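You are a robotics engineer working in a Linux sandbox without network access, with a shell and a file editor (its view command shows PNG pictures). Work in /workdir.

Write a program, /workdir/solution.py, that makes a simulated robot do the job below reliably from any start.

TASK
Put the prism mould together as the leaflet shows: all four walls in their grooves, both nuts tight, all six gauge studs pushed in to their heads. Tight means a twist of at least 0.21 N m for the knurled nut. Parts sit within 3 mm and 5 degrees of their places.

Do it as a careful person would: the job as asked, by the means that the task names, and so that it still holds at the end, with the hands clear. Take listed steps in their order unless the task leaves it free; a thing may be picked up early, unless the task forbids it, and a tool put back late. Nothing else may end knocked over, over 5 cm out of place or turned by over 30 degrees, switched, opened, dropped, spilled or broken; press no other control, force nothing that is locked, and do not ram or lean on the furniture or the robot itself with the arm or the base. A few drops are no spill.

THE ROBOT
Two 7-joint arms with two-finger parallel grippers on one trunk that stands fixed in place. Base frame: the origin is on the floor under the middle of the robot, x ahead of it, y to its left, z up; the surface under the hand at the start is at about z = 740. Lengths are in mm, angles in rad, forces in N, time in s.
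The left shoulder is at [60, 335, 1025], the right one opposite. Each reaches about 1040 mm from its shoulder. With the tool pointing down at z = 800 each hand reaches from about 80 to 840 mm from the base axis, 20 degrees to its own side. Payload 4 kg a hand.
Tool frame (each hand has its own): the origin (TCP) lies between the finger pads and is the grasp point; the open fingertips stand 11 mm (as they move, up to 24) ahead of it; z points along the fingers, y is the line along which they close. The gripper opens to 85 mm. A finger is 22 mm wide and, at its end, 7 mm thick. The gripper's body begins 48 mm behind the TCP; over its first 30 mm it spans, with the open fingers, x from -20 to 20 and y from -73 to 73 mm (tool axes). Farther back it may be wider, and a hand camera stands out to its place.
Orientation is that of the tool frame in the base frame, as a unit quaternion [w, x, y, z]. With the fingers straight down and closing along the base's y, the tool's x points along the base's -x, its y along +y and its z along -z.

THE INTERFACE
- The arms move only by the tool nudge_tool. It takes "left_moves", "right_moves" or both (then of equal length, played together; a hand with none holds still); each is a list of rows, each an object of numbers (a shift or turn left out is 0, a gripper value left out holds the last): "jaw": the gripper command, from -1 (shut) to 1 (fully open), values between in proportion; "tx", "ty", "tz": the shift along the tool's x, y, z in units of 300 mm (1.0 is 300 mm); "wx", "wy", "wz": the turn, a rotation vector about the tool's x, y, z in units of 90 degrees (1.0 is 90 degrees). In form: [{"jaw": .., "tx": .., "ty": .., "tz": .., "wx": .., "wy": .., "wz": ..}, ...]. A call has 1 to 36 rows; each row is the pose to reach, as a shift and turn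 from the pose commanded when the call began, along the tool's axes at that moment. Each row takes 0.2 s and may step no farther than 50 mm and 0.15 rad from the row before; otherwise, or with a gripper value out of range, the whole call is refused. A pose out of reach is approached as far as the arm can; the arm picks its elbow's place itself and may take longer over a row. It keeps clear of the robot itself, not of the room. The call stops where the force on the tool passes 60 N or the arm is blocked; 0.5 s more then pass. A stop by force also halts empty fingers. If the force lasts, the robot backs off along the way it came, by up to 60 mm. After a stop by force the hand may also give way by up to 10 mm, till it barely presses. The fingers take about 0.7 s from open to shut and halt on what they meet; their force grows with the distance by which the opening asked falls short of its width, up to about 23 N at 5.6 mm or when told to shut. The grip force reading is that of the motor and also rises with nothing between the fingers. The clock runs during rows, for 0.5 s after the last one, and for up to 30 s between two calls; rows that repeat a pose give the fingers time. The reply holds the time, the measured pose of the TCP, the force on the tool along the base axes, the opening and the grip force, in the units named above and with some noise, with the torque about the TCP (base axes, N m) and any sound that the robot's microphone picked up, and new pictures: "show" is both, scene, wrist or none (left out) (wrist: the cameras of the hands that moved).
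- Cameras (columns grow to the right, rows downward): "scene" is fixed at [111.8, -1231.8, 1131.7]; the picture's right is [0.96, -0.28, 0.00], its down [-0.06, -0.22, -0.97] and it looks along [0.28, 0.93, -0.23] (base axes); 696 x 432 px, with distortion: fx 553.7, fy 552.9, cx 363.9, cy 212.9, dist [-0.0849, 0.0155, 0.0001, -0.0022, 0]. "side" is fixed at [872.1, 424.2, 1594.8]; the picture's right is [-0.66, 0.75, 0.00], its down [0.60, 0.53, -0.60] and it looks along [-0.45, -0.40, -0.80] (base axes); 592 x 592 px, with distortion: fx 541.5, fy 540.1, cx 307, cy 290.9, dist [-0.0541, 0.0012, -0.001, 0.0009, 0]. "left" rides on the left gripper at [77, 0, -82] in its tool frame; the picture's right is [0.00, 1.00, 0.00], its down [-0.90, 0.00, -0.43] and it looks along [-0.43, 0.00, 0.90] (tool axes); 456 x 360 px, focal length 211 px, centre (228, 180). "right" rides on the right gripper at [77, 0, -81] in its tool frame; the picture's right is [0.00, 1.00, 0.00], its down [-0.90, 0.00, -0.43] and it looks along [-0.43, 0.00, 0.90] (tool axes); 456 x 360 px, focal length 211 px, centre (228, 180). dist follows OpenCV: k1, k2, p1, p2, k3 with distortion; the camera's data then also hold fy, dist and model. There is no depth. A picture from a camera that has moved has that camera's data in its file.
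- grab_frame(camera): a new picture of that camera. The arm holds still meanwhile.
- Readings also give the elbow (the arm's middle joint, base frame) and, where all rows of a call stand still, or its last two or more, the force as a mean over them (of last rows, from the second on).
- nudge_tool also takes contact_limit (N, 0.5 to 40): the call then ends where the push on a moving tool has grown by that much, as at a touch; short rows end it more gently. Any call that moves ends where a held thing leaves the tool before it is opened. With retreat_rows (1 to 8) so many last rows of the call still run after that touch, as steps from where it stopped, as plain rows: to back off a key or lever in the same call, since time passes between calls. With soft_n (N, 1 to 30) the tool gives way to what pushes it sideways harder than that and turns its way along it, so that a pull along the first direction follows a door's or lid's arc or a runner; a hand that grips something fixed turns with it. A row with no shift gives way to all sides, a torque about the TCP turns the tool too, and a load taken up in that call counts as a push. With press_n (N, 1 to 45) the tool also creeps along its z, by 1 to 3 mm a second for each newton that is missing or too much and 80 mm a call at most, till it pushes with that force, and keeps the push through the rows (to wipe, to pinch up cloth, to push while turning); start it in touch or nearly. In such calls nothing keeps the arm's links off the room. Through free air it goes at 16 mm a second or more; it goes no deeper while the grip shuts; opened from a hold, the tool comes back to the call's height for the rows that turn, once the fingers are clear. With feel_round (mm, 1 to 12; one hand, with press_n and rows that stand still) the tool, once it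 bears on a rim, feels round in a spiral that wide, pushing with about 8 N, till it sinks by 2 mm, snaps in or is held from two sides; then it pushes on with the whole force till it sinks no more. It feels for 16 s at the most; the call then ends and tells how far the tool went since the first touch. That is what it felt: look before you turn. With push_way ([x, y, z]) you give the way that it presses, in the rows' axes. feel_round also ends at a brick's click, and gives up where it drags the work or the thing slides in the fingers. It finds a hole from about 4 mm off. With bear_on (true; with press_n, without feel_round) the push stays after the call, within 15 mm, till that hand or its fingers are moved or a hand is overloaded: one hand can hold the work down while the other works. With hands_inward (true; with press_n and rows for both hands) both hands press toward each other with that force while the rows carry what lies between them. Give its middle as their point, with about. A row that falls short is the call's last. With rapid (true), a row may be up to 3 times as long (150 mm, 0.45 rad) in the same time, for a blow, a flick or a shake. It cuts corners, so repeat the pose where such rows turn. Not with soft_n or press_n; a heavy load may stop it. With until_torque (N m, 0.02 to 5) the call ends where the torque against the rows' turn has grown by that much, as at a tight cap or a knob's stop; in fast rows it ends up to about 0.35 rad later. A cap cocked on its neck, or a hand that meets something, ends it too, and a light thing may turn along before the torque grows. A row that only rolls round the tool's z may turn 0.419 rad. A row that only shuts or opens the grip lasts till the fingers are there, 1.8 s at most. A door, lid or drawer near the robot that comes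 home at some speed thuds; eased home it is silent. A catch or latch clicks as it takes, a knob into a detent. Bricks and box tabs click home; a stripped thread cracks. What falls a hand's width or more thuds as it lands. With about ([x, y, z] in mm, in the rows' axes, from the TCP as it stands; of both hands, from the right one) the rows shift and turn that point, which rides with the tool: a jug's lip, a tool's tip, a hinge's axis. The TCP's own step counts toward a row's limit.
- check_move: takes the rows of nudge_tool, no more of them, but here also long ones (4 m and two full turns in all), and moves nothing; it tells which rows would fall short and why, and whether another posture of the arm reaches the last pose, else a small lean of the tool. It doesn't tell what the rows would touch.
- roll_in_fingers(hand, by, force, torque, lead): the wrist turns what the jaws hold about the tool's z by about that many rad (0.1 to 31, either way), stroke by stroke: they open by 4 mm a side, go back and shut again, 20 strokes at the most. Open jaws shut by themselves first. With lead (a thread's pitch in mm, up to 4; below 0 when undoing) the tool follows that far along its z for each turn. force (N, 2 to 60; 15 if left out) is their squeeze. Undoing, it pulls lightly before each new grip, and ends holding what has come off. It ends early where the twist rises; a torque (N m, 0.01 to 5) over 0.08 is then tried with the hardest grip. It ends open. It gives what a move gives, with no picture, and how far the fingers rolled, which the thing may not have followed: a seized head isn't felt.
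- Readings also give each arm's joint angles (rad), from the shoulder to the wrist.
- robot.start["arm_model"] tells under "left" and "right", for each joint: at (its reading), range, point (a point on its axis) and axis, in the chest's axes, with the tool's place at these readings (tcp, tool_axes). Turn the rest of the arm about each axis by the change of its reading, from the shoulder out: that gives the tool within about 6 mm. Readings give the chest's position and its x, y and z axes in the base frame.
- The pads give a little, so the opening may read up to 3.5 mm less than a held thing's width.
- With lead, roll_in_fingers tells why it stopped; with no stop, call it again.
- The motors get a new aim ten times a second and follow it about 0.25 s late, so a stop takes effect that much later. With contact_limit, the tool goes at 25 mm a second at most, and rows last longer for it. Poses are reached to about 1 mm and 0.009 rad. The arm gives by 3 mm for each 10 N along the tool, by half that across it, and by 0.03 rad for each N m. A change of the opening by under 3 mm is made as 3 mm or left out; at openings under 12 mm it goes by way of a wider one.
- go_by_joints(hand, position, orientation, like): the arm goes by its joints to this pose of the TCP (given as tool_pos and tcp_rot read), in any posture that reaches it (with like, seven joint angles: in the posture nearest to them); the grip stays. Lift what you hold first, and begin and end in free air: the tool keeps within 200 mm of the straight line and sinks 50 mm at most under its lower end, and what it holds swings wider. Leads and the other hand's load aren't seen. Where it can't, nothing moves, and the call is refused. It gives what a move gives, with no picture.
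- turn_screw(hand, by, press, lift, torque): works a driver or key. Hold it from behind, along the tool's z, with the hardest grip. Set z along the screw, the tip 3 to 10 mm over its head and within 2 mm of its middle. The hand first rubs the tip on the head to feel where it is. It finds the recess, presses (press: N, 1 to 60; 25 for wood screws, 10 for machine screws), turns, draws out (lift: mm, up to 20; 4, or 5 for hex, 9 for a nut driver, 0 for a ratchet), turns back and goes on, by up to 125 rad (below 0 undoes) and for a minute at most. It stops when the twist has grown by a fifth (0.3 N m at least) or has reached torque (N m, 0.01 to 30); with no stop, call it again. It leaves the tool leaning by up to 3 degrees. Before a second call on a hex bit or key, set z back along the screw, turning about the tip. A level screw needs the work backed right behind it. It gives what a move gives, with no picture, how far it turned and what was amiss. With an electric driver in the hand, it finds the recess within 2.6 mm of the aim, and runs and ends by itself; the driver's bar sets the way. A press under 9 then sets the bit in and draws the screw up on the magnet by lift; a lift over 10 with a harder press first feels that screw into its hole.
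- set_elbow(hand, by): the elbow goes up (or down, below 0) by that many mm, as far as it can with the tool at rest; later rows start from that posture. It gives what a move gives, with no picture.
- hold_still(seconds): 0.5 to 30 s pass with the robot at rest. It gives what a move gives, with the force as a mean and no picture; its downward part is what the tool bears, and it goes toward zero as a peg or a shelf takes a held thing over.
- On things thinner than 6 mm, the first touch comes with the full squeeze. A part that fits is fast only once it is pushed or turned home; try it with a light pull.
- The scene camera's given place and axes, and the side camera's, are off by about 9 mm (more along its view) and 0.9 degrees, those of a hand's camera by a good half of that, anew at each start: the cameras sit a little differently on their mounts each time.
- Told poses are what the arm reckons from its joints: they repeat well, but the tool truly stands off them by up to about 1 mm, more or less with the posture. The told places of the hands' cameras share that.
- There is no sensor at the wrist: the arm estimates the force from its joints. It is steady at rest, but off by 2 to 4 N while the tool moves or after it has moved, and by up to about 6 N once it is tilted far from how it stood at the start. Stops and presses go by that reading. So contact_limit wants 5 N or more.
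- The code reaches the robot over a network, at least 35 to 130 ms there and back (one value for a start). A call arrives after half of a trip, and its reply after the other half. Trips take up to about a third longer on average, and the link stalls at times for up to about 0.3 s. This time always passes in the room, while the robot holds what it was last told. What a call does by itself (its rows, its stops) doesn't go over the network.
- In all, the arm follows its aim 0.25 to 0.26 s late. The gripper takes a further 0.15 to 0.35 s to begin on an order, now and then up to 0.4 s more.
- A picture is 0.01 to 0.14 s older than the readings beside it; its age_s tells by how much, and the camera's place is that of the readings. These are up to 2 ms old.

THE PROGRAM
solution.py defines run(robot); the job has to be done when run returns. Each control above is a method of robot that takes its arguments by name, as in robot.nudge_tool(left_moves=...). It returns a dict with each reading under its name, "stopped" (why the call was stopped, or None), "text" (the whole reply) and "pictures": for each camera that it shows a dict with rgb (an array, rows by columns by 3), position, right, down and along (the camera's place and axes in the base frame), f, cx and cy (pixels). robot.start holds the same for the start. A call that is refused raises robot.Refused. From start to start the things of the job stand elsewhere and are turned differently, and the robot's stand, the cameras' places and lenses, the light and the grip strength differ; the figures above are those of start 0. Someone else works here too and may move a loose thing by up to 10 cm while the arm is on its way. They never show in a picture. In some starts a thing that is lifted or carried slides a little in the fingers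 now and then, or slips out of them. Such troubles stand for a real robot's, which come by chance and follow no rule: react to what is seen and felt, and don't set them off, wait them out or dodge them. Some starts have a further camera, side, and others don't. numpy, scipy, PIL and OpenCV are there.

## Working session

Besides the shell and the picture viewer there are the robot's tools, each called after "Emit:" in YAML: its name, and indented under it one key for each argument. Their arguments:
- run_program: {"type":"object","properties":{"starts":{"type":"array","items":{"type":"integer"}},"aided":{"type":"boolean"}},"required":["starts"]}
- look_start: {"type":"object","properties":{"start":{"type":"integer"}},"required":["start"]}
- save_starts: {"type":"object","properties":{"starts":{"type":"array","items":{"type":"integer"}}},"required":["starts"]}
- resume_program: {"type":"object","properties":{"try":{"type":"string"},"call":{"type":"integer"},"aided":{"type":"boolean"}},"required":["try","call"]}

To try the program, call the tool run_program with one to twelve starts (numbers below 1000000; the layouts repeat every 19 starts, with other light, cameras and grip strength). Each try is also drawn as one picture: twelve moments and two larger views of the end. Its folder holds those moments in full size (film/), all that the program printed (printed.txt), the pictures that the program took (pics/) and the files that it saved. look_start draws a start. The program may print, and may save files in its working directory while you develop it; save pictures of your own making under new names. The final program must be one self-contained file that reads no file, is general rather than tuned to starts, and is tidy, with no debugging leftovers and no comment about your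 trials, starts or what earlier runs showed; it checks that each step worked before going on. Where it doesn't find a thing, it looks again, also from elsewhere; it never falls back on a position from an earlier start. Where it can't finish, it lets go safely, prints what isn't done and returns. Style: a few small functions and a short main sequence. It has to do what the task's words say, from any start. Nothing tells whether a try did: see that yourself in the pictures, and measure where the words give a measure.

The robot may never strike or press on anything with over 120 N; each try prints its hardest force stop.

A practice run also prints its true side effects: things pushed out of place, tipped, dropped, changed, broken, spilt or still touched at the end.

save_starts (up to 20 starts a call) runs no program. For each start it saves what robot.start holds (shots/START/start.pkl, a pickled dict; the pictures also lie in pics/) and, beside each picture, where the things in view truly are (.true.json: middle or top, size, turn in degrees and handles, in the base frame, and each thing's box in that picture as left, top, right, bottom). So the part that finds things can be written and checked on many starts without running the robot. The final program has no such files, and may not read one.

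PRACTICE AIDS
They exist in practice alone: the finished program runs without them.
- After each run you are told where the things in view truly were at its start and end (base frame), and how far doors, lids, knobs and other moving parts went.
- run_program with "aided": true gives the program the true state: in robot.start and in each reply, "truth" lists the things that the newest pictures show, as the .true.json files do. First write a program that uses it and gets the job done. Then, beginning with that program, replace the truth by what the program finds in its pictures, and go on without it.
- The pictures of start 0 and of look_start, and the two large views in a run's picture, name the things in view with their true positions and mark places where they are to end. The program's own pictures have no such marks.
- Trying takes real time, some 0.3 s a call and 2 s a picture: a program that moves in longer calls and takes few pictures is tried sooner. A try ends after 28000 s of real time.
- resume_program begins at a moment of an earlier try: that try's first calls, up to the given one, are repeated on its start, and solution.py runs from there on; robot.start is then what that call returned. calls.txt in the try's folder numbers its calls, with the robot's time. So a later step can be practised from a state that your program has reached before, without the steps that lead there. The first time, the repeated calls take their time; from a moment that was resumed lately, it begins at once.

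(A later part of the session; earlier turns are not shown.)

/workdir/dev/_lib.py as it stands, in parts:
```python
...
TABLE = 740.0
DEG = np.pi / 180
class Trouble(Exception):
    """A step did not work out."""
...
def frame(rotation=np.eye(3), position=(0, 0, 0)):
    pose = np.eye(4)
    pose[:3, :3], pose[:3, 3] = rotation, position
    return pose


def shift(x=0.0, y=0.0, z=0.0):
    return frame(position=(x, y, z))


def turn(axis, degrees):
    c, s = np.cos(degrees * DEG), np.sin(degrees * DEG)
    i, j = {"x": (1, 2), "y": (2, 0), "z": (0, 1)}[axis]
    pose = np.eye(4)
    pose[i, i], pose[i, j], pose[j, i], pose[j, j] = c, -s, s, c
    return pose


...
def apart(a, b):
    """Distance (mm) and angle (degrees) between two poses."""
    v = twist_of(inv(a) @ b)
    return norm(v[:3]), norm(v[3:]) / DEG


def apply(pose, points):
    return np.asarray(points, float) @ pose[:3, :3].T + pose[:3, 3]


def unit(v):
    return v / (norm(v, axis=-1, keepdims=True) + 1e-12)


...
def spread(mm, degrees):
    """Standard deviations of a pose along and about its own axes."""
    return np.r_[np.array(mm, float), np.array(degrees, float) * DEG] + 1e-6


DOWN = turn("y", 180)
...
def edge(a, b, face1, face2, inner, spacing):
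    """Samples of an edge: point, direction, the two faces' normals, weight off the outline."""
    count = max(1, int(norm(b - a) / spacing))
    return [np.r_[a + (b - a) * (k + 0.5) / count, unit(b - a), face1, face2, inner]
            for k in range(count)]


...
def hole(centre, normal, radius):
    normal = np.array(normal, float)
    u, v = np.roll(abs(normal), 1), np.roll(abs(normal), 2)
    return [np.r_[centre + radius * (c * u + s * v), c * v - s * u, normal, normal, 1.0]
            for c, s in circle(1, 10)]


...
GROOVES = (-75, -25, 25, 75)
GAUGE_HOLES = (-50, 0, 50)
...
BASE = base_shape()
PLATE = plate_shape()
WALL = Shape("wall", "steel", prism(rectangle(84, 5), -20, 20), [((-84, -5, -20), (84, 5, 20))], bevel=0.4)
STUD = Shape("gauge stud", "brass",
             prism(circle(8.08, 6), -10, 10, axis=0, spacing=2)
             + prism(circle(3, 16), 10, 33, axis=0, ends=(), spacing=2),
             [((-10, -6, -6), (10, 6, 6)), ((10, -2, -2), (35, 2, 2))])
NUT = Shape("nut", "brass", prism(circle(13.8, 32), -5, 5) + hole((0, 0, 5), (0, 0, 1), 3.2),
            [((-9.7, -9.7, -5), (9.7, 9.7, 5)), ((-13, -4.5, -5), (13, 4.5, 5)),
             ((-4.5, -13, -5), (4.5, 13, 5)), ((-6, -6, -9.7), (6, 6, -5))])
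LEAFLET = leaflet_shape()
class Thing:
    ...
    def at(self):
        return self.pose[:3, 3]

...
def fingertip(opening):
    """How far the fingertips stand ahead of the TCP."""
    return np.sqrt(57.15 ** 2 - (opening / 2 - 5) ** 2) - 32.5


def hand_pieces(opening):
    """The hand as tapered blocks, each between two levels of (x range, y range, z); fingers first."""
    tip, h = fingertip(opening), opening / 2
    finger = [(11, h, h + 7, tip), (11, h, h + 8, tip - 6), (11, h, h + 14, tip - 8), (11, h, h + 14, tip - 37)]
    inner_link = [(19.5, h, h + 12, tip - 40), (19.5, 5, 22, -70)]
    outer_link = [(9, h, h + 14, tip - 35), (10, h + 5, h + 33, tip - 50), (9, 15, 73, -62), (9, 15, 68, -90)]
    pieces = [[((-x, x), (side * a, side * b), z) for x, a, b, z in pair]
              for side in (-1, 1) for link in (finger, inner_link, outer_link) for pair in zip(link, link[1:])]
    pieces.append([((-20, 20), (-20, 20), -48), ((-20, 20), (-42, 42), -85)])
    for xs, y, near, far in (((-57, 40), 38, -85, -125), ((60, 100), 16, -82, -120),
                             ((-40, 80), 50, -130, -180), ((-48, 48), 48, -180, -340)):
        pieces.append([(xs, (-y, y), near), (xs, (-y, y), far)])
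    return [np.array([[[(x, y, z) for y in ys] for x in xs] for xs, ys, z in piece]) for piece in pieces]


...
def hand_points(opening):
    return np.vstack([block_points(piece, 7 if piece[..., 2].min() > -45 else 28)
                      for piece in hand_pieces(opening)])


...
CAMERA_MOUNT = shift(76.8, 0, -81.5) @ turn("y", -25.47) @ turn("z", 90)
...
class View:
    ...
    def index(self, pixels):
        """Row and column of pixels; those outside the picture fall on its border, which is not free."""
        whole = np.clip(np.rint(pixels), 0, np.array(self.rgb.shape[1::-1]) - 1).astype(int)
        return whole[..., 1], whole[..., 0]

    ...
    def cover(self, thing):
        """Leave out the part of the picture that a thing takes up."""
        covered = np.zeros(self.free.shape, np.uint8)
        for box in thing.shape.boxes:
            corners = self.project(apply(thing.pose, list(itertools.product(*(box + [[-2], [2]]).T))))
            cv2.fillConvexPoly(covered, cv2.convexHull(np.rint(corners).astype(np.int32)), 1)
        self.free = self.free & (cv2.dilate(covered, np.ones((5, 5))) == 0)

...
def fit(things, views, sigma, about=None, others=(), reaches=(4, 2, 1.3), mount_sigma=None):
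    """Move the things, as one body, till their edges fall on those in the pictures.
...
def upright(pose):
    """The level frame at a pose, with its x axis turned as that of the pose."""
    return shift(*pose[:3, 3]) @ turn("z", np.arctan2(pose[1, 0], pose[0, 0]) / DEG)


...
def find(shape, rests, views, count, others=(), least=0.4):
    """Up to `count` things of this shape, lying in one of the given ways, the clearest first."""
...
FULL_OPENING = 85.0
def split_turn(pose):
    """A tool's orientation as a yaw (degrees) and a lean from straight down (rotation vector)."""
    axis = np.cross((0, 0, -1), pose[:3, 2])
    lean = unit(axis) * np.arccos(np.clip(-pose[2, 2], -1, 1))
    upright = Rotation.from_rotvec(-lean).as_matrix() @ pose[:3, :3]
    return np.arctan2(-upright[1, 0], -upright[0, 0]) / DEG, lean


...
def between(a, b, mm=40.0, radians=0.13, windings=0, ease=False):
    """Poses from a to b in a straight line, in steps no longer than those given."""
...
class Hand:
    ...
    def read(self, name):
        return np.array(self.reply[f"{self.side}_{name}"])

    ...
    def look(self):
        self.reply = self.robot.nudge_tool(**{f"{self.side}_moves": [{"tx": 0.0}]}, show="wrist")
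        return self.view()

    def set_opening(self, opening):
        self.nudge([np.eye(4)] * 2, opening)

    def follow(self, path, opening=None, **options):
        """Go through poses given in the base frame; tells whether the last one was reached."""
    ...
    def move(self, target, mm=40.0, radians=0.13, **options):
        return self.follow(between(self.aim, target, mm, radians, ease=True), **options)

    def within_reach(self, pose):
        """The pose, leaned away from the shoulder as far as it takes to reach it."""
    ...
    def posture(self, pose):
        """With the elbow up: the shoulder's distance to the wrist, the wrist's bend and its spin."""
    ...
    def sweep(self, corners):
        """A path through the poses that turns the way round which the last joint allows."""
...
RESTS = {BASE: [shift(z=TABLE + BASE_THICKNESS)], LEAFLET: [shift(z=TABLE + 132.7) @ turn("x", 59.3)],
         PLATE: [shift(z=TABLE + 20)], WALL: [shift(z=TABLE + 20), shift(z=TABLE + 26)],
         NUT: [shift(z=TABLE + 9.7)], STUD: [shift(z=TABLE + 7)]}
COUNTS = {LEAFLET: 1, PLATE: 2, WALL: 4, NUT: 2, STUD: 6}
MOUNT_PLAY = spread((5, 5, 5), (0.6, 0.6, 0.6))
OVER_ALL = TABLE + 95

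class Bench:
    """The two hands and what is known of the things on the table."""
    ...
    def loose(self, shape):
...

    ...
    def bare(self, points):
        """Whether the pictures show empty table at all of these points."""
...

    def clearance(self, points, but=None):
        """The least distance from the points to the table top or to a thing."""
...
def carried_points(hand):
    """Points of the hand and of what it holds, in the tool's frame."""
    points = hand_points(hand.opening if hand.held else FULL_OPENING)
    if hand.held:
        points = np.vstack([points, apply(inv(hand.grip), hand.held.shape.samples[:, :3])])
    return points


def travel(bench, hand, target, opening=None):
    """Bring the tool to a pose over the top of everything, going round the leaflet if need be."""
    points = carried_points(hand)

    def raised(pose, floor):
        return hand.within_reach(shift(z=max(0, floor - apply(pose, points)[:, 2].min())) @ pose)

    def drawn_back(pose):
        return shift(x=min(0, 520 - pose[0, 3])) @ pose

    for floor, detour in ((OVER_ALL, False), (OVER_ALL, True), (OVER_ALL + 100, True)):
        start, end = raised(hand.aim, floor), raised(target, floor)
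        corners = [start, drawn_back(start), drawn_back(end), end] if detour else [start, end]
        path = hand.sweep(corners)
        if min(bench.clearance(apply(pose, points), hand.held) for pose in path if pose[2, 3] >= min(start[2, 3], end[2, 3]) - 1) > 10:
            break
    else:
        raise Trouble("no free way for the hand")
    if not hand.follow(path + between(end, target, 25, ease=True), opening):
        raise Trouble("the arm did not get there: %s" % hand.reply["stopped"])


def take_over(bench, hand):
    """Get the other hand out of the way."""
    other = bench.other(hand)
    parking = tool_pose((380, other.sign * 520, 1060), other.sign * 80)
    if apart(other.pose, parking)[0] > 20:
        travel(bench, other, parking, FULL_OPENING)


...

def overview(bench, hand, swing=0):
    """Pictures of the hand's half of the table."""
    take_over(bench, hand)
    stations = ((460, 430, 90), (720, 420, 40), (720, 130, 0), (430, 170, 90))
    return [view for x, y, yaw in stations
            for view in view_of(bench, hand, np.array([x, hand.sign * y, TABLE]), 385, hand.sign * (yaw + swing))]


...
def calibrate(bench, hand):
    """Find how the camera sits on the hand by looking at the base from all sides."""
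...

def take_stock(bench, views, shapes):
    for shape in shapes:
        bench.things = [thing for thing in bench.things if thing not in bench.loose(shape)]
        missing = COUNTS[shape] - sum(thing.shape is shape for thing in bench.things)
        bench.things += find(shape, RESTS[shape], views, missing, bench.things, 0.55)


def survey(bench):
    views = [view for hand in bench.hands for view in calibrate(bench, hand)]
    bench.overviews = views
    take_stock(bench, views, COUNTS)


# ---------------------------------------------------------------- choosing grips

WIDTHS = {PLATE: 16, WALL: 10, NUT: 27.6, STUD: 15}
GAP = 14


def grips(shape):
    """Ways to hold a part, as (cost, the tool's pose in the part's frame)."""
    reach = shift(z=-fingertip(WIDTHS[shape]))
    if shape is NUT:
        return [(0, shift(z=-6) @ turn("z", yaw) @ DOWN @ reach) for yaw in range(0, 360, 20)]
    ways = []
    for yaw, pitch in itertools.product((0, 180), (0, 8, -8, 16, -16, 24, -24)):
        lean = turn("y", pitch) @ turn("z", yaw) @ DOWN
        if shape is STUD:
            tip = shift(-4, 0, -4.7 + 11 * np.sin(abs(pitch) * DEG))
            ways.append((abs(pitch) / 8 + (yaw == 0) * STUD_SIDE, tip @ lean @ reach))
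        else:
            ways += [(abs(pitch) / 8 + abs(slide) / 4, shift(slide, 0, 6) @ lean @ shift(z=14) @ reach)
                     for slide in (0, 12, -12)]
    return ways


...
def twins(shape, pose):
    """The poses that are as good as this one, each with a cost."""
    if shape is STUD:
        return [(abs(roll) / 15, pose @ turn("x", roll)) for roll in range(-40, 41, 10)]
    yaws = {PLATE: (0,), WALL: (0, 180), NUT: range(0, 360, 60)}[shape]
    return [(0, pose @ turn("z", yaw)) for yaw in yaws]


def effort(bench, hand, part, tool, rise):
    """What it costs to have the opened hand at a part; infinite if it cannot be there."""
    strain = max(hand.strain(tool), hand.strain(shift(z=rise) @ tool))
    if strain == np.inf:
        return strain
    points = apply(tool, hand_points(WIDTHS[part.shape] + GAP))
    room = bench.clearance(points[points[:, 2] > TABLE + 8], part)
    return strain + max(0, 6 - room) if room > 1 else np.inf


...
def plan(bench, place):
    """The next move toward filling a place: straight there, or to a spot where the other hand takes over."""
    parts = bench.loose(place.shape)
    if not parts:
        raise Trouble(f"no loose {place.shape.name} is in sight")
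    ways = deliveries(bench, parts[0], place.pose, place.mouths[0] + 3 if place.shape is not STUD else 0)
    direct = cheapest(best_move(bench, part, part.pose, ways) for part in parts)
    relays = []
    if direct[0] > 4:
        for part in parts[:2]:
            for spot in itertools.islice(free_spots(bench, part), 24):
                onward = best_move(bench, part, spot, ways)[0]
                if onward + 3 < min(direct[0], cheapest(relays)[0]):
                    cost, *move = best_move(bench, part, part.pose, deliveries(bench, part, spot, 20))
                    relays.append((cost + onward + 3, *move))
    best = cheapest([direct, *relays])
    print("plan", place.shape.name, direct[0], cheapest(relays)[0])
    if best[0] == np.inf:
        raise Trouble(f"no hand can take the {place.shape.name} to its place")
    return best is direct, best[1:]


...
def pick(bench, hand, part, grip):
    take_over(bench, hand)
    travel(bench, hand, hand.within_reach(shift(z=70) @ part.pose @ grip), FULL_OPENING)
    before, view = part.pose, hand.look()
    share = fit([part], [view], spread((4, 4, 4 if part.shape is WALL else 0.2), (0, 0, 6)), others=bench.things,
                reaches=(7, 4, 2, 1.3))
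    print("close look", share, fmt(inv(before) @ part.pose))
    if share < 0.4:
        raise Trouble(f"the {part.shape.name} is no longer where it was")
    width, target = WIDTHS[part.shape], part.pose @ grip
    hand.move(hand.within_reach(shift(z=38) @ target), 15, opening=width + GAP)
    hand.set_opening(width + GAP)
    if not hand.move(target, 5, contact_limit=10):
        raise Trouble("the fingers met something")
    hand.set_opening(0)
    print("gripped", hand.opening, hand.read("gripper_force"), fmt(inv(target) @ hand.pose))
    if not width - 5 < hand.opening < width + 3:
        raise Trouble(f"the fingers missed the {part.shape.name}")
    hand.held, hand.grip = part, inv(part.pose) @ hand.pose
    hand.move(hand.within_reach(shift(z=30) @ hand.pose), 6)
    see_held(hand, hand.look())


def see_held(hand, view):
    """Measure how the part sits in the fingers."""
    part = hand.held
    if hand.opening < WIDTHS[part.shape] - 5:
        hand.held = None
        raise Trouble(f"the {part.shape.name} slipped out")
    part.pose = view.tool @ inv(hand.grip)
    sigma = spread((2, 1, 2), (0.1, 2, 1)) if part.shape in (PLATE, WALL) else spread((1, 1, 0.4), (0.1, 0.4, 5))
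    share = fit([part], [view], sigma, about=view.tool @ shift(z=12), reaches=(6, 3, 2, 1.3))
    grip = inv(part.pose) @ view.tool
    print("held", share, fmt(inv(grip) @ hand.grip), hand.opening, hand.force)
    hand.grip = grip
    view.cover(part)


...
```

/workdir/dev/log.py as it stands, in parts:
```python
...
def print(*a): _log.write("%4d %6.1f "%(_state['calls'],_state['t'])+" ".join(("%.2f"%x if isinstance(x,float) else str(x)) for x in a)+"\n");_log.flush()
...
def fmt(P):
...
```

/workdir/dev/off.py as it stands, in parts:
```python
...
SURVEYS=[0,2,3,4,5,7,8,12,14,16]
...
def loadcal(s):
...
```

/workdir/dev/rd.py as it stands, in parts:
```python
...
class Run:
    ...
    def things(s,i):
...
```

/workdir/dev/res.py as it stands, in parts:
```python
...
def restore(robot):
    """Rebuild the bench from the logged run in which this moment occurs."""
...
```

```bash
cd /workdir && python3 - <<'E'
p='/workdir/src/e_bench.py';s=open(p).read()
s=s.replace("OVER_ALL = TABLE + 95","OVER_ALL = TABLE + 82")
a=s.index('def travel');b=s.index('def take_over')
s=s[:a]+'''def raised(hand, pose, floor=OVER_ALL):
    """The pose, lifted till the hand and its load are above the floor."""
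    return hand.within_reach(shift(z=max(0, floor - apply(pose, carried_points(hand))[:, 2].min())) @ pose)


def travel(bench, hand, target, opening=None):
    """Bring the tool to a pose over the top of everything, going round the leaflet if need be."""
    def drawn_back(pose):
        return shift(x=min(0, 520 - pose[0, 3])) @ pose

    points = carried_points(hand)
    if not hand.move(raised(hand, hand.aim), 20):
        raise Trouble("the hand is held back")
    for floor, detour in ((OVER_ALL, False), (OVER_ALL, True), (OVER_ALL + 100, True), (OVER_ALL + 200, True)):
        start, end = raised(hand, hand.aim, floor), raised(hand, target, floor)
        path = hand.sweep([start, drawn_back(start), drawn_back(end), end] if detour else [end])
        if min(bench.clearance(apply(pose, points), hand.held) for pose in path) > 7:
            break
    else:
        raise Trouble("there is no free way for the hand")
    if not hand.follow(path + between(end, target, 25, ease=True), opening):
        raise Trouble("the arm did not get where it was sent")


'''+s[b:]
s=s.replace('''    points = hand_points(hand.opening if hand.held else FULL_OPENING)''','''    points = hand_points(round(hand.opening) if hand.held else FULL_OPENING)''')
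s=s.replace('''def overview(bench''','''def side_views(bench, hand, offsets):
    """Pictures from where the hand is and from either side of that."""
    middle, views = hand.aim, []
    sideways = unit(middle[:3, 1] * (1, 1, 0))
    for offset in offsets:
        pose = hand.within_reach(shift(*sideways * offset) @ middle)
        if offset == 0 or bench.clearance(apply(pose, carried_points(hand)), hand.held) > 5:
            hand.move(pose, 20)
            views.append(hand.look())
    return views


def overview(bench''')
a=s.index('def take_stock')
s=s[:a]+'''def take_stock(bench, views, shapes):
    """Find the things of these shapes that are not on the mould yet."""
    bench.overviews = views
    bench.things = [thing for thing in bench.things if thing.placed or thing.shape not in shapes]
    for shape in shapes:
        missing = COUNTS[shape] - sum(thing.shape is shape for thing in bench.things)
        bench.things += find(shape, RESTS[shape], views, missing, bench.things, 0.55)
        print("stock", shape.name, [(t.at.round(), round(t.score, 2)) for t in bench.loose(shape)])


def see_mould(bench, views, reaches=(7, 3, 2, 1.3)):
    """Measure where the mould stands, and tell how well the pictures agree with that."""
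    base, parts = bench.base, bench.mould
    before, local = base.pose, [inv(base.pose) @ part.pose for part in parts]
    level = shift(z=RESTS[BASE][0][2, 3] - base.at[2]) @ upright(base.pose)
    group = [Thing(part.shape, level @ pose) for part, pose in zip(parts, local) if part.shape in (BASE, PLATE)]
    others = [thing for thing in bench.things if not thing.placed or thing.shape not in (BASE, PLATE)]
    share = fit(group, views, spread((3, 3, 0.7), (0.15, 0.15, 1)), others=others, reaches=reaches)
    for part, pose in zip(parts, local):
        part.pose = group[0].pose @ pose
    print("mould", share, fmt(inv(before) @ base.pose), base.at)
    return share


def survey(bench):
    take_stock(bench, [view for hand in bench.hands for view in calibrate(bench, hand)], COUNTS)


def look_round(bench, swing):
    """Find the mould and the loose parts anew."""
    views = [view for hand in bench.hands for view in overview(bench, hand, swing)]
    see_mould(bench, views)
    take_stock(bench, views, (PLATE, WALL, NUT, STUD))
'''
open(p,'w').write(s)
p='/workdir/src/b_shapes.py';s=open(p).read()
s=s.replace("count = max(1, int(norm(b - a) / spacing))","count = max(1 if norm(b - a) < 9 else 6, int(norm(b - a) / spacing))")
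s=s.replace("[((-20, 20), (-20, 20), -48), ((-20, 20), (-42, 42), -85)]","[((-20, 20), (-20, 20), -52), ((-20, 20), (-42, 42), -85)]")
open(p,'w').write(s)
E
cat > src/f_handle.py <<'E'
# ---------------------------------------------------------------- choosing grips

WIDTHS = {PLATE: 16, WALL: 10, NUT: 27.6, STUD: 15}
GAP = 14


def fingertips_at(x, z, pitch, opening):
    """The tool's pose with its fingertips at a point, leaning about the line along which they close."""
    return shift(x, 0, z) @ turn("y", pitch) @ DOWN @ shift(z=-fingertip(opening))


def grips(shape):
    """Ways to hold a part, as (cost, the tool's pose in the part's frame)."""
    ways = []
    for pitch in (0, 7, -7, 14, -14, 21, -21, 28, -28):
        corner = 11 * np.sin(abs(pitch) * DEG)
        if shape is NUT:
            ways.append((abs(pitch), fingertips_at(0, max(-6, corner - 7.5), pitch, WIDTHS[NUT])))
        elif shape is STUD:
            grip = fingertips_at(-3.5 - max(pitch, 0) * 0.42, corner - 4.7, pitch, WIDTHS[STUD])
            ways += [(abs(pitch) / 7, grip @ turn("z", yaw)) for yaw in (0, 180)]
        else:
            for yaw, slide in itertools.product((0, 180) if shape is PLATE else (0,), (0, -12, 12)):
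                grip = fingertips_at(slide + 8 * (shape is WALL) - 1.2 * corner * np.sign(pitch), 6, pitch, WIDTHS[shape])
                ways.append((abs(pitch) / 7 + abs(slide) / 4, turn("z", yaw) @ grip))
    return ways


def twins(shape, pose):
    """The poses that are as good as this one, each with a cost."""
    if shape is STUD:
        return [(abs(roll) / 15, pose @ turn("x", roll)) for roll in range(-30, 31, 10)]
    yaws = {PLATE: (0,), WALL: (0, 180), NUT: range(0, 360, 15)}[shape]
    return [(0, pose @ turn("z", yaw)) for yaw in yaws]


def approaches(shape, grip):
    """The tool's poses at a part that end in this grip, once the fingers have turned the part square."""
    pad = {PLATE: 13, WALL: 13, STUD: 0, NUT: 0}[shape]
    rolls = {NUT: (0,), STUD: (0, 4, -4, 8, -8)}.get(shape, (0, 6, -6, 12, -12))
    return [(abs(roll) / 2 + price, twin @ shift(z=pad + abs(roll) / 4) @ turn("x", roll) @ shift(z=-pad) @ grip)
            for roll in rolls for price, twin in twins(shape, np.eye(4))[3 if shape is STUD else 0:4 if shape is STUD else None]]


def effort(bench, hand, part, tool, rise):
    """What it costs to have the opened hand at a part; infinite if it cannot be there."""
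    strain = max(hand.strain(tool), hand.strain(shift(z=rise) @ tool))
    if strain == np.inf:
        return strain
    points = apply(tool, hand_points(WIDTHS[part.shape] + GAP))
    room = bench.clearance(points[points[:, 2] > TABLE + 8], part)
    return strain + max(0, 6 - room) * (part.shape is not STUD or room < 2) if room > 1 else np.inf


def cheapest(options):
    return min(options, key=lambda option: option[0], default=(np.inf,))


def deliveries(bench, part, pose, rise):
    """The ways to leave a part at a pose, as (cost, hand, grip, goal); a camera over the mould is liked best."""
    options = []
    for hand, (cost, grip) in itertools.product(bench.hands, grips(part.shape)):
        price, goal = cheapest((price + effort(bench, hand, part, goal @ grip, rise)
                                + norm((goal @ grip @ CAMERA_MOUNT)[:2, 3] - bench.base.at[:2]) / 100, goal)
                               for price, goal in twins(part.shape, pose))
        if price < np.inf:
            options.append((cost + price, hand, grip, goal))
    return sorted(options, key=lambda option: option[0])


def best_move(bench, part, start, ways):
    """The cheapest of these deliveries for a part lying at a pose, as (cost, part, hand, approach, goal)."""
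    best = (np.inf,)
    for cost, hand, grip, goal in ways:
        for price, approach in approaches(part.shape, grip):
            if cost + price < best[0]:
                best = cheapest([best, (cost + price + effort(bench, hand, part, start @ approach, 12),
                                        part, hand, approach, goal)])
    return best


def free_spots(bench, part, near=(430, 0)):
    """Poses in which the part could lie on bare table, the nearest to a point first."""
    half = part.shape.boxes[0, 1, :2] + (20, 35)
    patch = np.array([(x, y, 0) for x in np.linspace(-half[0], half[0], 9) for y in np.linspace(-half[1], half[1], 5)])
    spots = itertools.product(range(380, 730, 35), range(-490, 500, 35))
    for x, y in sorted(spots, key=lambda spot: norm(np.subtract(spot, near))):
        for yaw in (0, 90, 180, 270):
            pose = shift(x, y) @ turn("z", yaw)
            points = apply(shift(z=TABLE) @ pose, patch)
            if bench.clearance(points + (0, 0, 12), part) > 11 and bench.bare(points):
                yield pose @ RESTS[part.shape][0]


def plan(bench, place):
    """The next move toward filling a place: straight there, or to a spot from where it can go there."""
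    parts = bench.loose(place.shape)
    if not parts:
        raise Trouble(f"no loose {place.shape.name} is in sight")
    ways = deliveries(bench, parts[0], bench.base.pose @ place.seat, 0 if place.shape is STUD else place.mouths[0] - 4)
    if place.shape is NUT:
        ways = [way for way in ways if way[2][2, 2] < -0.999]
    direct = cheapest(best_move(bench, part, part.pose, ways) for part in parts)
    relay = (np.inf,)
    for part in parts[:3]:
        for spot in itertools.islice(free_spots(bench, part), 24 if ways and direct[0] > ways[0][0] + 6 else 0):
            onward = best_move(bench, part, spot, ways)[0] + 4
            if onward + 1 < min(direct[0], relay[0] - 2):
                cost, *move = best_move(bench, part, part.pose, deliveries(bench, part, spot, 20))
                relay = cheapest([relay, (cost + onward, *move)])
    best = cheapest([direct, relay])
    print("plan", place.shape.name, direct[0], relay[0])
    if best[0] == np.inf:
        raise Trouble(f"no hand can take a {place.shape.name} to its place")
    return best is direct, best[1:]


# ---------------------------------------------------------------- holding

def look_closely(bench, hand, part):
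    """Measure a loose part from just above it."""
    view, others = hand.look(), [thing for thing in bench.things if thing is not part]
    rests = RESTS[part.shape]
    found = cheapest((norm(thing.at - part.at), thing) for thing in find(part.shape, rests, [view], 2, others, 0.5))
    if found[0] > 9:
        raise Trouble(f"the {part.shape.name} is no longer where it was")
    before = part.pose
    part.pose = found[1].pose
    if part.shape is NUT or part.shape is WALL:
        part.pose = cheapest((apart(before, twin)[1], twin) for _, twin in twins(part.shape, part.pose))[1]
    print("close look", found[1].score, fmt(inv(before) @ part.pose))
    if apart(before, part.pose)[1] > 15:
        raise Trouble(f"the {part.shape.name} has been turned")


def squared(pose):
    """A part's pose in the tool's frame after the fingers have pressed it square and central."""
    x, y = unit(pose[:3, 0] * (1, 0, 1)), np.array([0, np.sign(pose[1, 1]), 0])
    return frame(np.c_[x, y, np.cross(x, y)], pose[:3, 3] * (1, 0, 1))


def pick(bench, hand, part, approach):
    take_over(bench, hand)
    travel(bench, hand, hand.within_reach(shift(z=76) @ part.pose @ approach), FULL_OPENING)
    look_closely(bench, hand, part)
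    width, target = WIDTHS[part.shape], part.pose @ approach
    hand.move(hand.within_reach(target @ shift(z=-36)), 15, opening=width + GAP)
    hand.set_opening(width + GAP)
    if not hand.move(target, 5, contact_limit=10):
        raise Trouble("the fingers met something")
    hand.set_opening(0)
    print("gripped", hand.opening, hand.read("gripper_force"), fmt(inv(target) @ hand.pose))
    if not width - 3 < hand.opening < width + 3:
        raise Trouble(f"the fingers missed the {part.shape.name}")
    hand.held, hand.grip = part, inv(squared(inv(hand.pose) @ part.pose))
    see_held(bench, hand, [hand.look()], spread((2, 0.8, 0.1), (0.1, 0.05, 0.4)))
    hand.move(hand.within_reach(shift(z=25) @ hand.pose), 6)


SLIDE = spread((1.5, 0.2, 1.5), (0.1, 1.5, 0.15))


def see_held(bench, hand, views, sigma=SLIDE):
    """Measure how the part sits in the fingers; tells how far it has moved in them."""
    part, view = hand.held, views[-1]
    if hand.opening < WIDTHS[part.shape] - 4:
        hand.held = None
        raise Trouble(f"the {part.shape.name} slipped out")
    before = part.pose = view.tool @ inv(hand.grip)
    about = frame(part.pose[:3, :3], apply(view.tool, (0, 0, 16)))
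    share = fit([part], [view], sigma, about=about, others=bench.mould, reaches=(6, 3, 2, 1.3))
    print("held", share, fmt(inv(before) @ part.pose), hand.opening, hand.force)
    moved = apart(before, part.pose)
    if part.shape is not STUD or sigma is not SLIDE:
        hand.grip = inv(part.pose) @ view.tool
    for view in views:
        view.cover(Thing(part.shape, view.tool @ inv(hand.grip)))
    part.pose = view.tool @ inv(hand.grip)
    return moved


def let_go(hand):
    """Open the fingers and draw them away."""
    part, hand.held = hand.held, None
    if part:
        part.pose = hand.pose @ inv(hand.grip)
    hand.set_opening(WIDTHS[part.shape] + GAP if part else hand.opening + 8)
    hand.move(hand.within_reach(hand.aim @ shift(z=-24)), 8)


def set_down(bench, hand, spot):
    travel(bench, hand, hand.within_reach(shift(z=50) @ spot @ hand.grip))
    see_held(bench, hand, [hand.look()])
    if hand.move(hand.within_reach(shift(z=6) @ spot @ hand.grip), 5, contact_limit=8):
        hand.move(shift(z=-1.5) @ spot @ hand.grip, 1.5, contact_limit=6)
    part = hand.held
    let_go(hand)
    part.pose = spot
E
cat > src/g_assemble.py <<'E'


# ---------------------------------------------------------------- assembling

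PLATE_PLAY = np.array([-0.35, -0.15, 0])
PUSH = {PLATE: 12, WALL: 18, NUT: 7, STUD: 18}
SEAT_PLAY = {PLATE: spread((0.4, 0.4, 2), (0.2, 1, 0.2)), WALL: spread((0.5, 0.4, 2), (0.3, 1, 0.2)),
             NUT: spread((0.5, 0.5, 2), (1, 1, 0)), STUD: spread((2, 0.4, 0.4), (20, 1, 1))}


class Place:
    """Where a part belongs on the base, the way out of there, and how far out it meets each hole.

    On its way in the part is borne aside in the direction `aside`, by amounts given for distances.
    """

    def __init__(self, bench, shape, seat, out, mouths, aside=(0, 0, 0), amounts=((0, 0),)):
        self.bench, self.shape, self.mouths = bench, shape, mouths
        self.seat = self.local = seat
        self.out, self.aside, self.amounts = np.array(out, float), np.array(aside, float), np.array(amounts).T
        self.part = None

    @property
    def pose(self):
        return self.bench.base.pose @ self.local

    def short_by(self, distance, offset=(0, 0, 0)):
        way = self.out * distance + self.aside * np.interp(distance, *self.amounts) + offset
        return self.bench.base.pose @ shift(*way) @ self.local

    def gaps(self, part):
        """How far each end of the part still stands out."""
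        ends = [(x, 0, 0) for x in part.shape.boxes[0, :, 0] * (0.9 if part.shape in (PLATE, WALL) else 0)]
        return (apply(inv(self.bench.base.pose) @ part.pose, ends) - apply(self.local, ends)) @ self.out


def leaflet_places(bench):
    """The places in the leaflet's order. A nut overhangs the outer groove beside it, so the plates are
    borne away from their nuts as far as their pins allow, and the outer walls are led round the nuts."""
    sides, up = (np.eye(4), turn("z", 180)), (0, 0, 1)
    plates = [side @ shift(0, -88, 20) @ shift(*PLATE_PLAY) for side in sides]
    return ([Place(bench, PLATE, plate, up, (55, 20), plate[:3, :3] @ unit(PLATE_PLAY), ((8, 2.2), (13, 0)))
             for plate in plates]
            + [Place(bench, NUT, side @ shift(92, -88, 49.7), up, (15,)) for side in sides]
            + [Place(bench, WALL, shift(x, 0, 20) @ turn("z", 90), up, (40,), (-int(x / 75), 0, 0), ((42, 0.4), (44, 2)))
               for x in GROOVES]
            + [Place(bench, STUD, plate @ shift(x, -18, 0) @ turn("z", 90), -plate[:3, 1], (25,))
               for plate in plates for x in GAUGE_HOLES])


def observe(hand, place, views, new=None):
    """Look at the held part and the mould together; tells how far the part still has to go."""
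    new = new or [hand.look()]
    see_held(place.bench, hand, new)
    views[:] = views[:3] + new
    if see_mould(place.bench, views) < 0.5:
        raise Trouble("the mould is no longer where it was")
    print("   off", fmt(inv(place.pose) @ hand.held.pose), "gap", place.gaps(hand.held))
    return place.gaps(hand.held).max()


def feed(hand, place, start, end, limit, sway=0.0):
    """Bring the part along its way; with a sway it circles a little, so that it finds its hole."""
    across = np.array([1.0, 0, 0])
    distances = np.linspace(start, end, 30 if sway else 2 + int(abs(end - start) / 2))
    path = []
    for k, distance in enumerate(distances):
        radius = sway * (0.35 + 0.65 * abs(np.sin(0.37 * k))) * (2 < k < 29)
        offset = radius * (np.cos(k) * across + np.sin(k) * np.cross(place.out, across))
        path.append(hand.within_reach(place.short_by(distance, offset) @ hand.grip))
    return hand.follow(between(hand.aim, path[0], 4, 0.03) + path[1:], contact_limit=limit)


def insert(bench, hand, place):
    """Take the held part into its place as far as it slides."""
    shape, views, clear = place.shape, [], max(place.mouths[0] + 6, 58 * (place.shape is WALL))
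    travel(bench, hand, raised(hand, place.short_by(clear + 3) @ hand.grip))
    observe(hand, place, views, side_views(bench, hand, (32, -32, 0)))
    hand.move(hand.within_reach(place.short_by(clear) @ hand.grip), 5, contact_limit=10)
    gap = observe(hand, place, views)
    for mouth in place.mouths:
        for sway in (0.9 * (shape in (PLATE, NUT)), 1.5, 2.2, 3.0, None):
            if sway is None:
                feed(hand, place, gap, clear, 25)
                raise Trouble(f"the {shape.name} does not find its way in")
            print("attempt", mouth, sway)
            feed(hand, place, gap, mouth + 2.5, 10)
            feed(hand, place, mouth + 2.5, mouth - 6, 12, sway)
            gap = observe(hand, place, views)
            if gap < mouth - 3.8:
                break
    feed(hand, place, gap, -3, PUSH[shape])
    observe(hand, place, views)


def tighten(hand):
    """Run the held nut down and twist it tight."""
    for force, torque, by in [(15, 0.23, 31.0)] * 6:
        hand.reply = hand.robot.roll_in_fingers(hand=hand.side, by=by, force=force, torque=torque, lead=1.0)
        if "twist" in (hand.reply["stopped"] or ""):
            break
    else:
        raise Trouble("the nut does not come tight")
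    hand.reply = hand.robot.roll_in_fingers(hand=hand.side, by=2.0, force=30, torque=0.3, lead=1.0)
    hand.aim = hand.pose


def see_seated(place, part, views):
    """How far the part stands out of its place in these pictures; infinite if it is not there."""
    share = fit([part], views, SEAT_PLAY[part.shape], about=part.pose, others=place.bench.things, reaches=(6, 3, 2, 1.3))
    print("seated", share, fmt(inv(place.pose) @ part.pose), place.gaps(part))
    return place.gaps(part).max() if share > 0.35 else np.inf


def check(bench, hand, place, part):
    hand.move(raised(hand, hand.aim), 15, opening=FULL_OPENING)
    views = side_views(bench, hand, (45, -45, 0))
    part.pose = place.short_by(max(0, place.gaps(part).mean()))
    see_mould(bench, views)
    return see_seated(place, part, views)


def press(bench, hand, place, part):
    """Push the end that stands out with the shut fingertips."""
    if part.shape is STUD:
        touch = shift(-21 - 20 * max(0, -hand.grip[0, 2]), 0, -3)
    else:
        touch = shift((-58, 58)[place.gaps(part).argmax()], 0, 20)
    tool = touch @ frame(hand.grip[:3, :3]) @ shift(z=-fingertip(0))
    hand.set_opening(0)
    hand.move(raised(hand, place.short_by(place.gaps(part).max() + 6) @ tool), 15)
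    if hand.move(hand.within_reach(place.short_by(place.gaps(part).max() + 6) @ tool), 5, contact_limit=10):
        hand.move(place.short_by(-8) @ tool, 1.5, contact_limit=30)
        part.pose = place.short_by(0)
    hand.move(hand.within_reach(shift(*bench.base.pose[:3, :3] @ place.out * 6) @ hand.aim), 5)
    hand.move(raised(hand, hand.aim), 15)


def fill(bench, place):
    """Fetch a part, put it in its place and see that it sits."""
    while True:
        direct, (part, hand, approach, goal) = plan(bench, place)
        print("==", part.shape.name, hand.side, direct, part.at, split_turn(part.pose @ approach)[1] / DEG)
        pick(bench, hand, part, approach)
        if direct:
            break
        set_down(bench, hand, goal)
    place.local = inv(bench.base.pose) @ goal
    insert(bench, hand, place)
    if place.shape is NUT:
        tighten(hand)
    let_go(hand)
    for _ in range(3):
        if check(bench, hand, place, part) < 1.6 or place.shape is NUT:
            break
        press(bench, hand, place, part)
    part.pose, part.placed, place.part = place.pose, True, part


def recover(bench, attempt):
    """Put down what is held and look at everything again."""
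    for hand in bench.hands:
        if hand.held:
            spots = free_spots(bench, hand.held, hand.pose[:2, 3])
            set_down(bench, hand, next(spot for spot in spots if effort(bench, hand, hand.held, spot @ hand.grip, 20) < 5))
        elif hand.pose[2, 3] < OVER_ALL + 20:
            let_go(hand)
    look_round(bench, (0, 25, -25)[attempt % 3])
E
cat > dev/t_all.py <<'E'
def work(bench,places):
    troubles=0
    for place in places:
        while not place.part:
            try: fill(bench,place)
            except Trouble as e:
                print('TROUBLE',e);troubles+=1
                if troubles>4: raise
                recover(bench,troubles)
    for hand in bench.hands: take_over(bench,hand)
    print('ALL DONE')
def run(robot):
    try:
        if robot.start['time']>1: bench,places=restore(robot)
        else:
            bench=Bench(robot);survey(bench);places=leaflet_places(bench)
        work(bench,places)
    except Exception: print(traceback.format_exc())
E
cat > dev/pl.py <<'E'
from off import *
import _lib
_lib.print=lambda *a:None
for s in [int(a) for a in sys.argv[1:]] or SURVEYS:
    H,V,T=loadcal(s);b=Bench.__new__(Bench);b.hands=[H['right'],H['left']];b.overviews=V
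    b.things=sorted(T,key=lambda t:t.shape is not BASE);b.base.placed=True
    b.things+=find(LEAFLET,RESTS[LEAFLET],V,1);line=''
    t0=time.time()
    for pl in leaflet_places(b):
        line+=' '+pl.shape.name.split()[-1][0].upper()+':'
        try:
            for k in range(3):
                direct,(part,hand,ap,goal)=plan(b,pl);grip=inv(squared(inv(ap))) if part.shape is not NUT else fingertips_at(0,-6,0,27.6)
                roll=abs(np.arcsin((part.pose@ap)[2,1])/DEG);part.pose=goal
                if part.shape is WALL and ap[0,0]>0: grip=turn('z',180)@grip
                line+=hand.side[0]+('~%d'%round(roll) if roll>1 else '')+(',%d'%round(norm(split_turn(goal@grip)[1])/DEG)+'/%d'%hand.posture(goal@grip)[0] if direct else '>')
                if direct: part.placed=True;break
        except Trouble as e: line+='FAIL'
    print(s,'%.0fs'%(time.time()-t0),b.things[-1].at[:2].round(),line,flush=True)
E
cd dev; (python3 pl.py 2 7 0 3 4 > /tmp/a.txt 2>&1 &); python3 pl.py 5 8 12 14 16; sleep 20; cat /tmp/a.txt
```

```text
5 13s [964. -29.]  P:l,0/583 P:r,0/619 N:r,0/669 N:r,0/700 W:l,0/679 W:l,0/633 W:l,0/594 W:l~12,0/551 S:l,0/624 S:l,0/576 S:r,0/709 S:r,0/565 S:r,0/607 S:r,0/650
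8 27s [931. -62.]  P:r,0/623 P:l,0/653 N:r,0/713 N:r>r,0/631 W:l,0/630 W:r,0/640 W:l,7/693 W:l~6,28/692 S:r,0/568 S:r,0/615 S:r,0/662 S:r,20/661 S:r,10/667 S:r,0/673
12 10s [904.  17.]  P:r,0/679 P:l~6,0/565 N:l,0/702 N:l,0/478 W:l,0/512 W:l,0/558 W:l,0/610 W:l,0/657 S:l,0/581 S:r,0/665 S:l,0/669 S:l,0/609 S:l,0/560 S:r>l,0/511
14 10s [921.  47.]  P:l,0/612 P:r,28/559 N:r,0/634 N:r,0/601 W:l,0/496 W:l,0/536 W:l,0/578 W:l,0/621 S:l,0/588 S:r,0/539 S:r,0/582 S:r,10/668 S:r,0/673 S:r,0/640
16 11s [856. -98.]  P:l,0/595 P:r,0/627 N:r,0/638 N:r,0/715 W:l,7/679 W:l,0/664 W:l,0/615 W:l,0/575 S:l,0/629 S:l,0/584 S:r,0/680 S:r,0/571 S:r,0/618 S:r,0/665
2 42s [964. 127.]  P:l,0/603 P:l,21/720 N:r,0/675 N:FAIL W:l,0/643 W:l,0/662 W:l,0/684 W:l,21/613 S:l,0/559 S:r,0/696 S:r,0/671 S:r>l,21/699 S:r>l,21/676 S:l>l,14/689
7 11s [914.  61.]  P:l,28/679 P:l,0/620 N:l,0/711 N:r,0/575 W:r,7/615 W:l,7/666 W:l,0/664 W:l,0/635 S:r,14/698 S:r,21/679 S:r,17/711 S:r,0/603 S:r,0/581 S:r,0/563
0 13s [826.  68.]  P:r,0/502 P:r,0/599 N:r,0/588 N:r,0/537 W:l,0/517 W:l,0/551 W:l,0/578 W:r,0/612 S:r,0/446 S:r,0/491 S:r,0/537 S:r,0/649 S:r,0/612 S:r,0/576
3 11s [911.  64.]  P:l,0/515 P:r,0/601 N:r,0/685 N:r,0/673 W:l,0/608 W:l,0/561 W:l,0/510 W:l,0/463 S:l,0/559 S:l,0/510 S:l,0/461 S:r,0/549 S:r,0/585 S:r,0/623
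4 10s [864.  91.]  P:r,0/605 P:l,0/682 N:r,0/537 N:r,0/610 W:r,0/627 W:l,0/636 W:l,0/609 W:l,0/574 S:r,0/656 S:r,0/616 S:r,0/578 S:r,0/466 S:r,0/512 S:r,0/559
```

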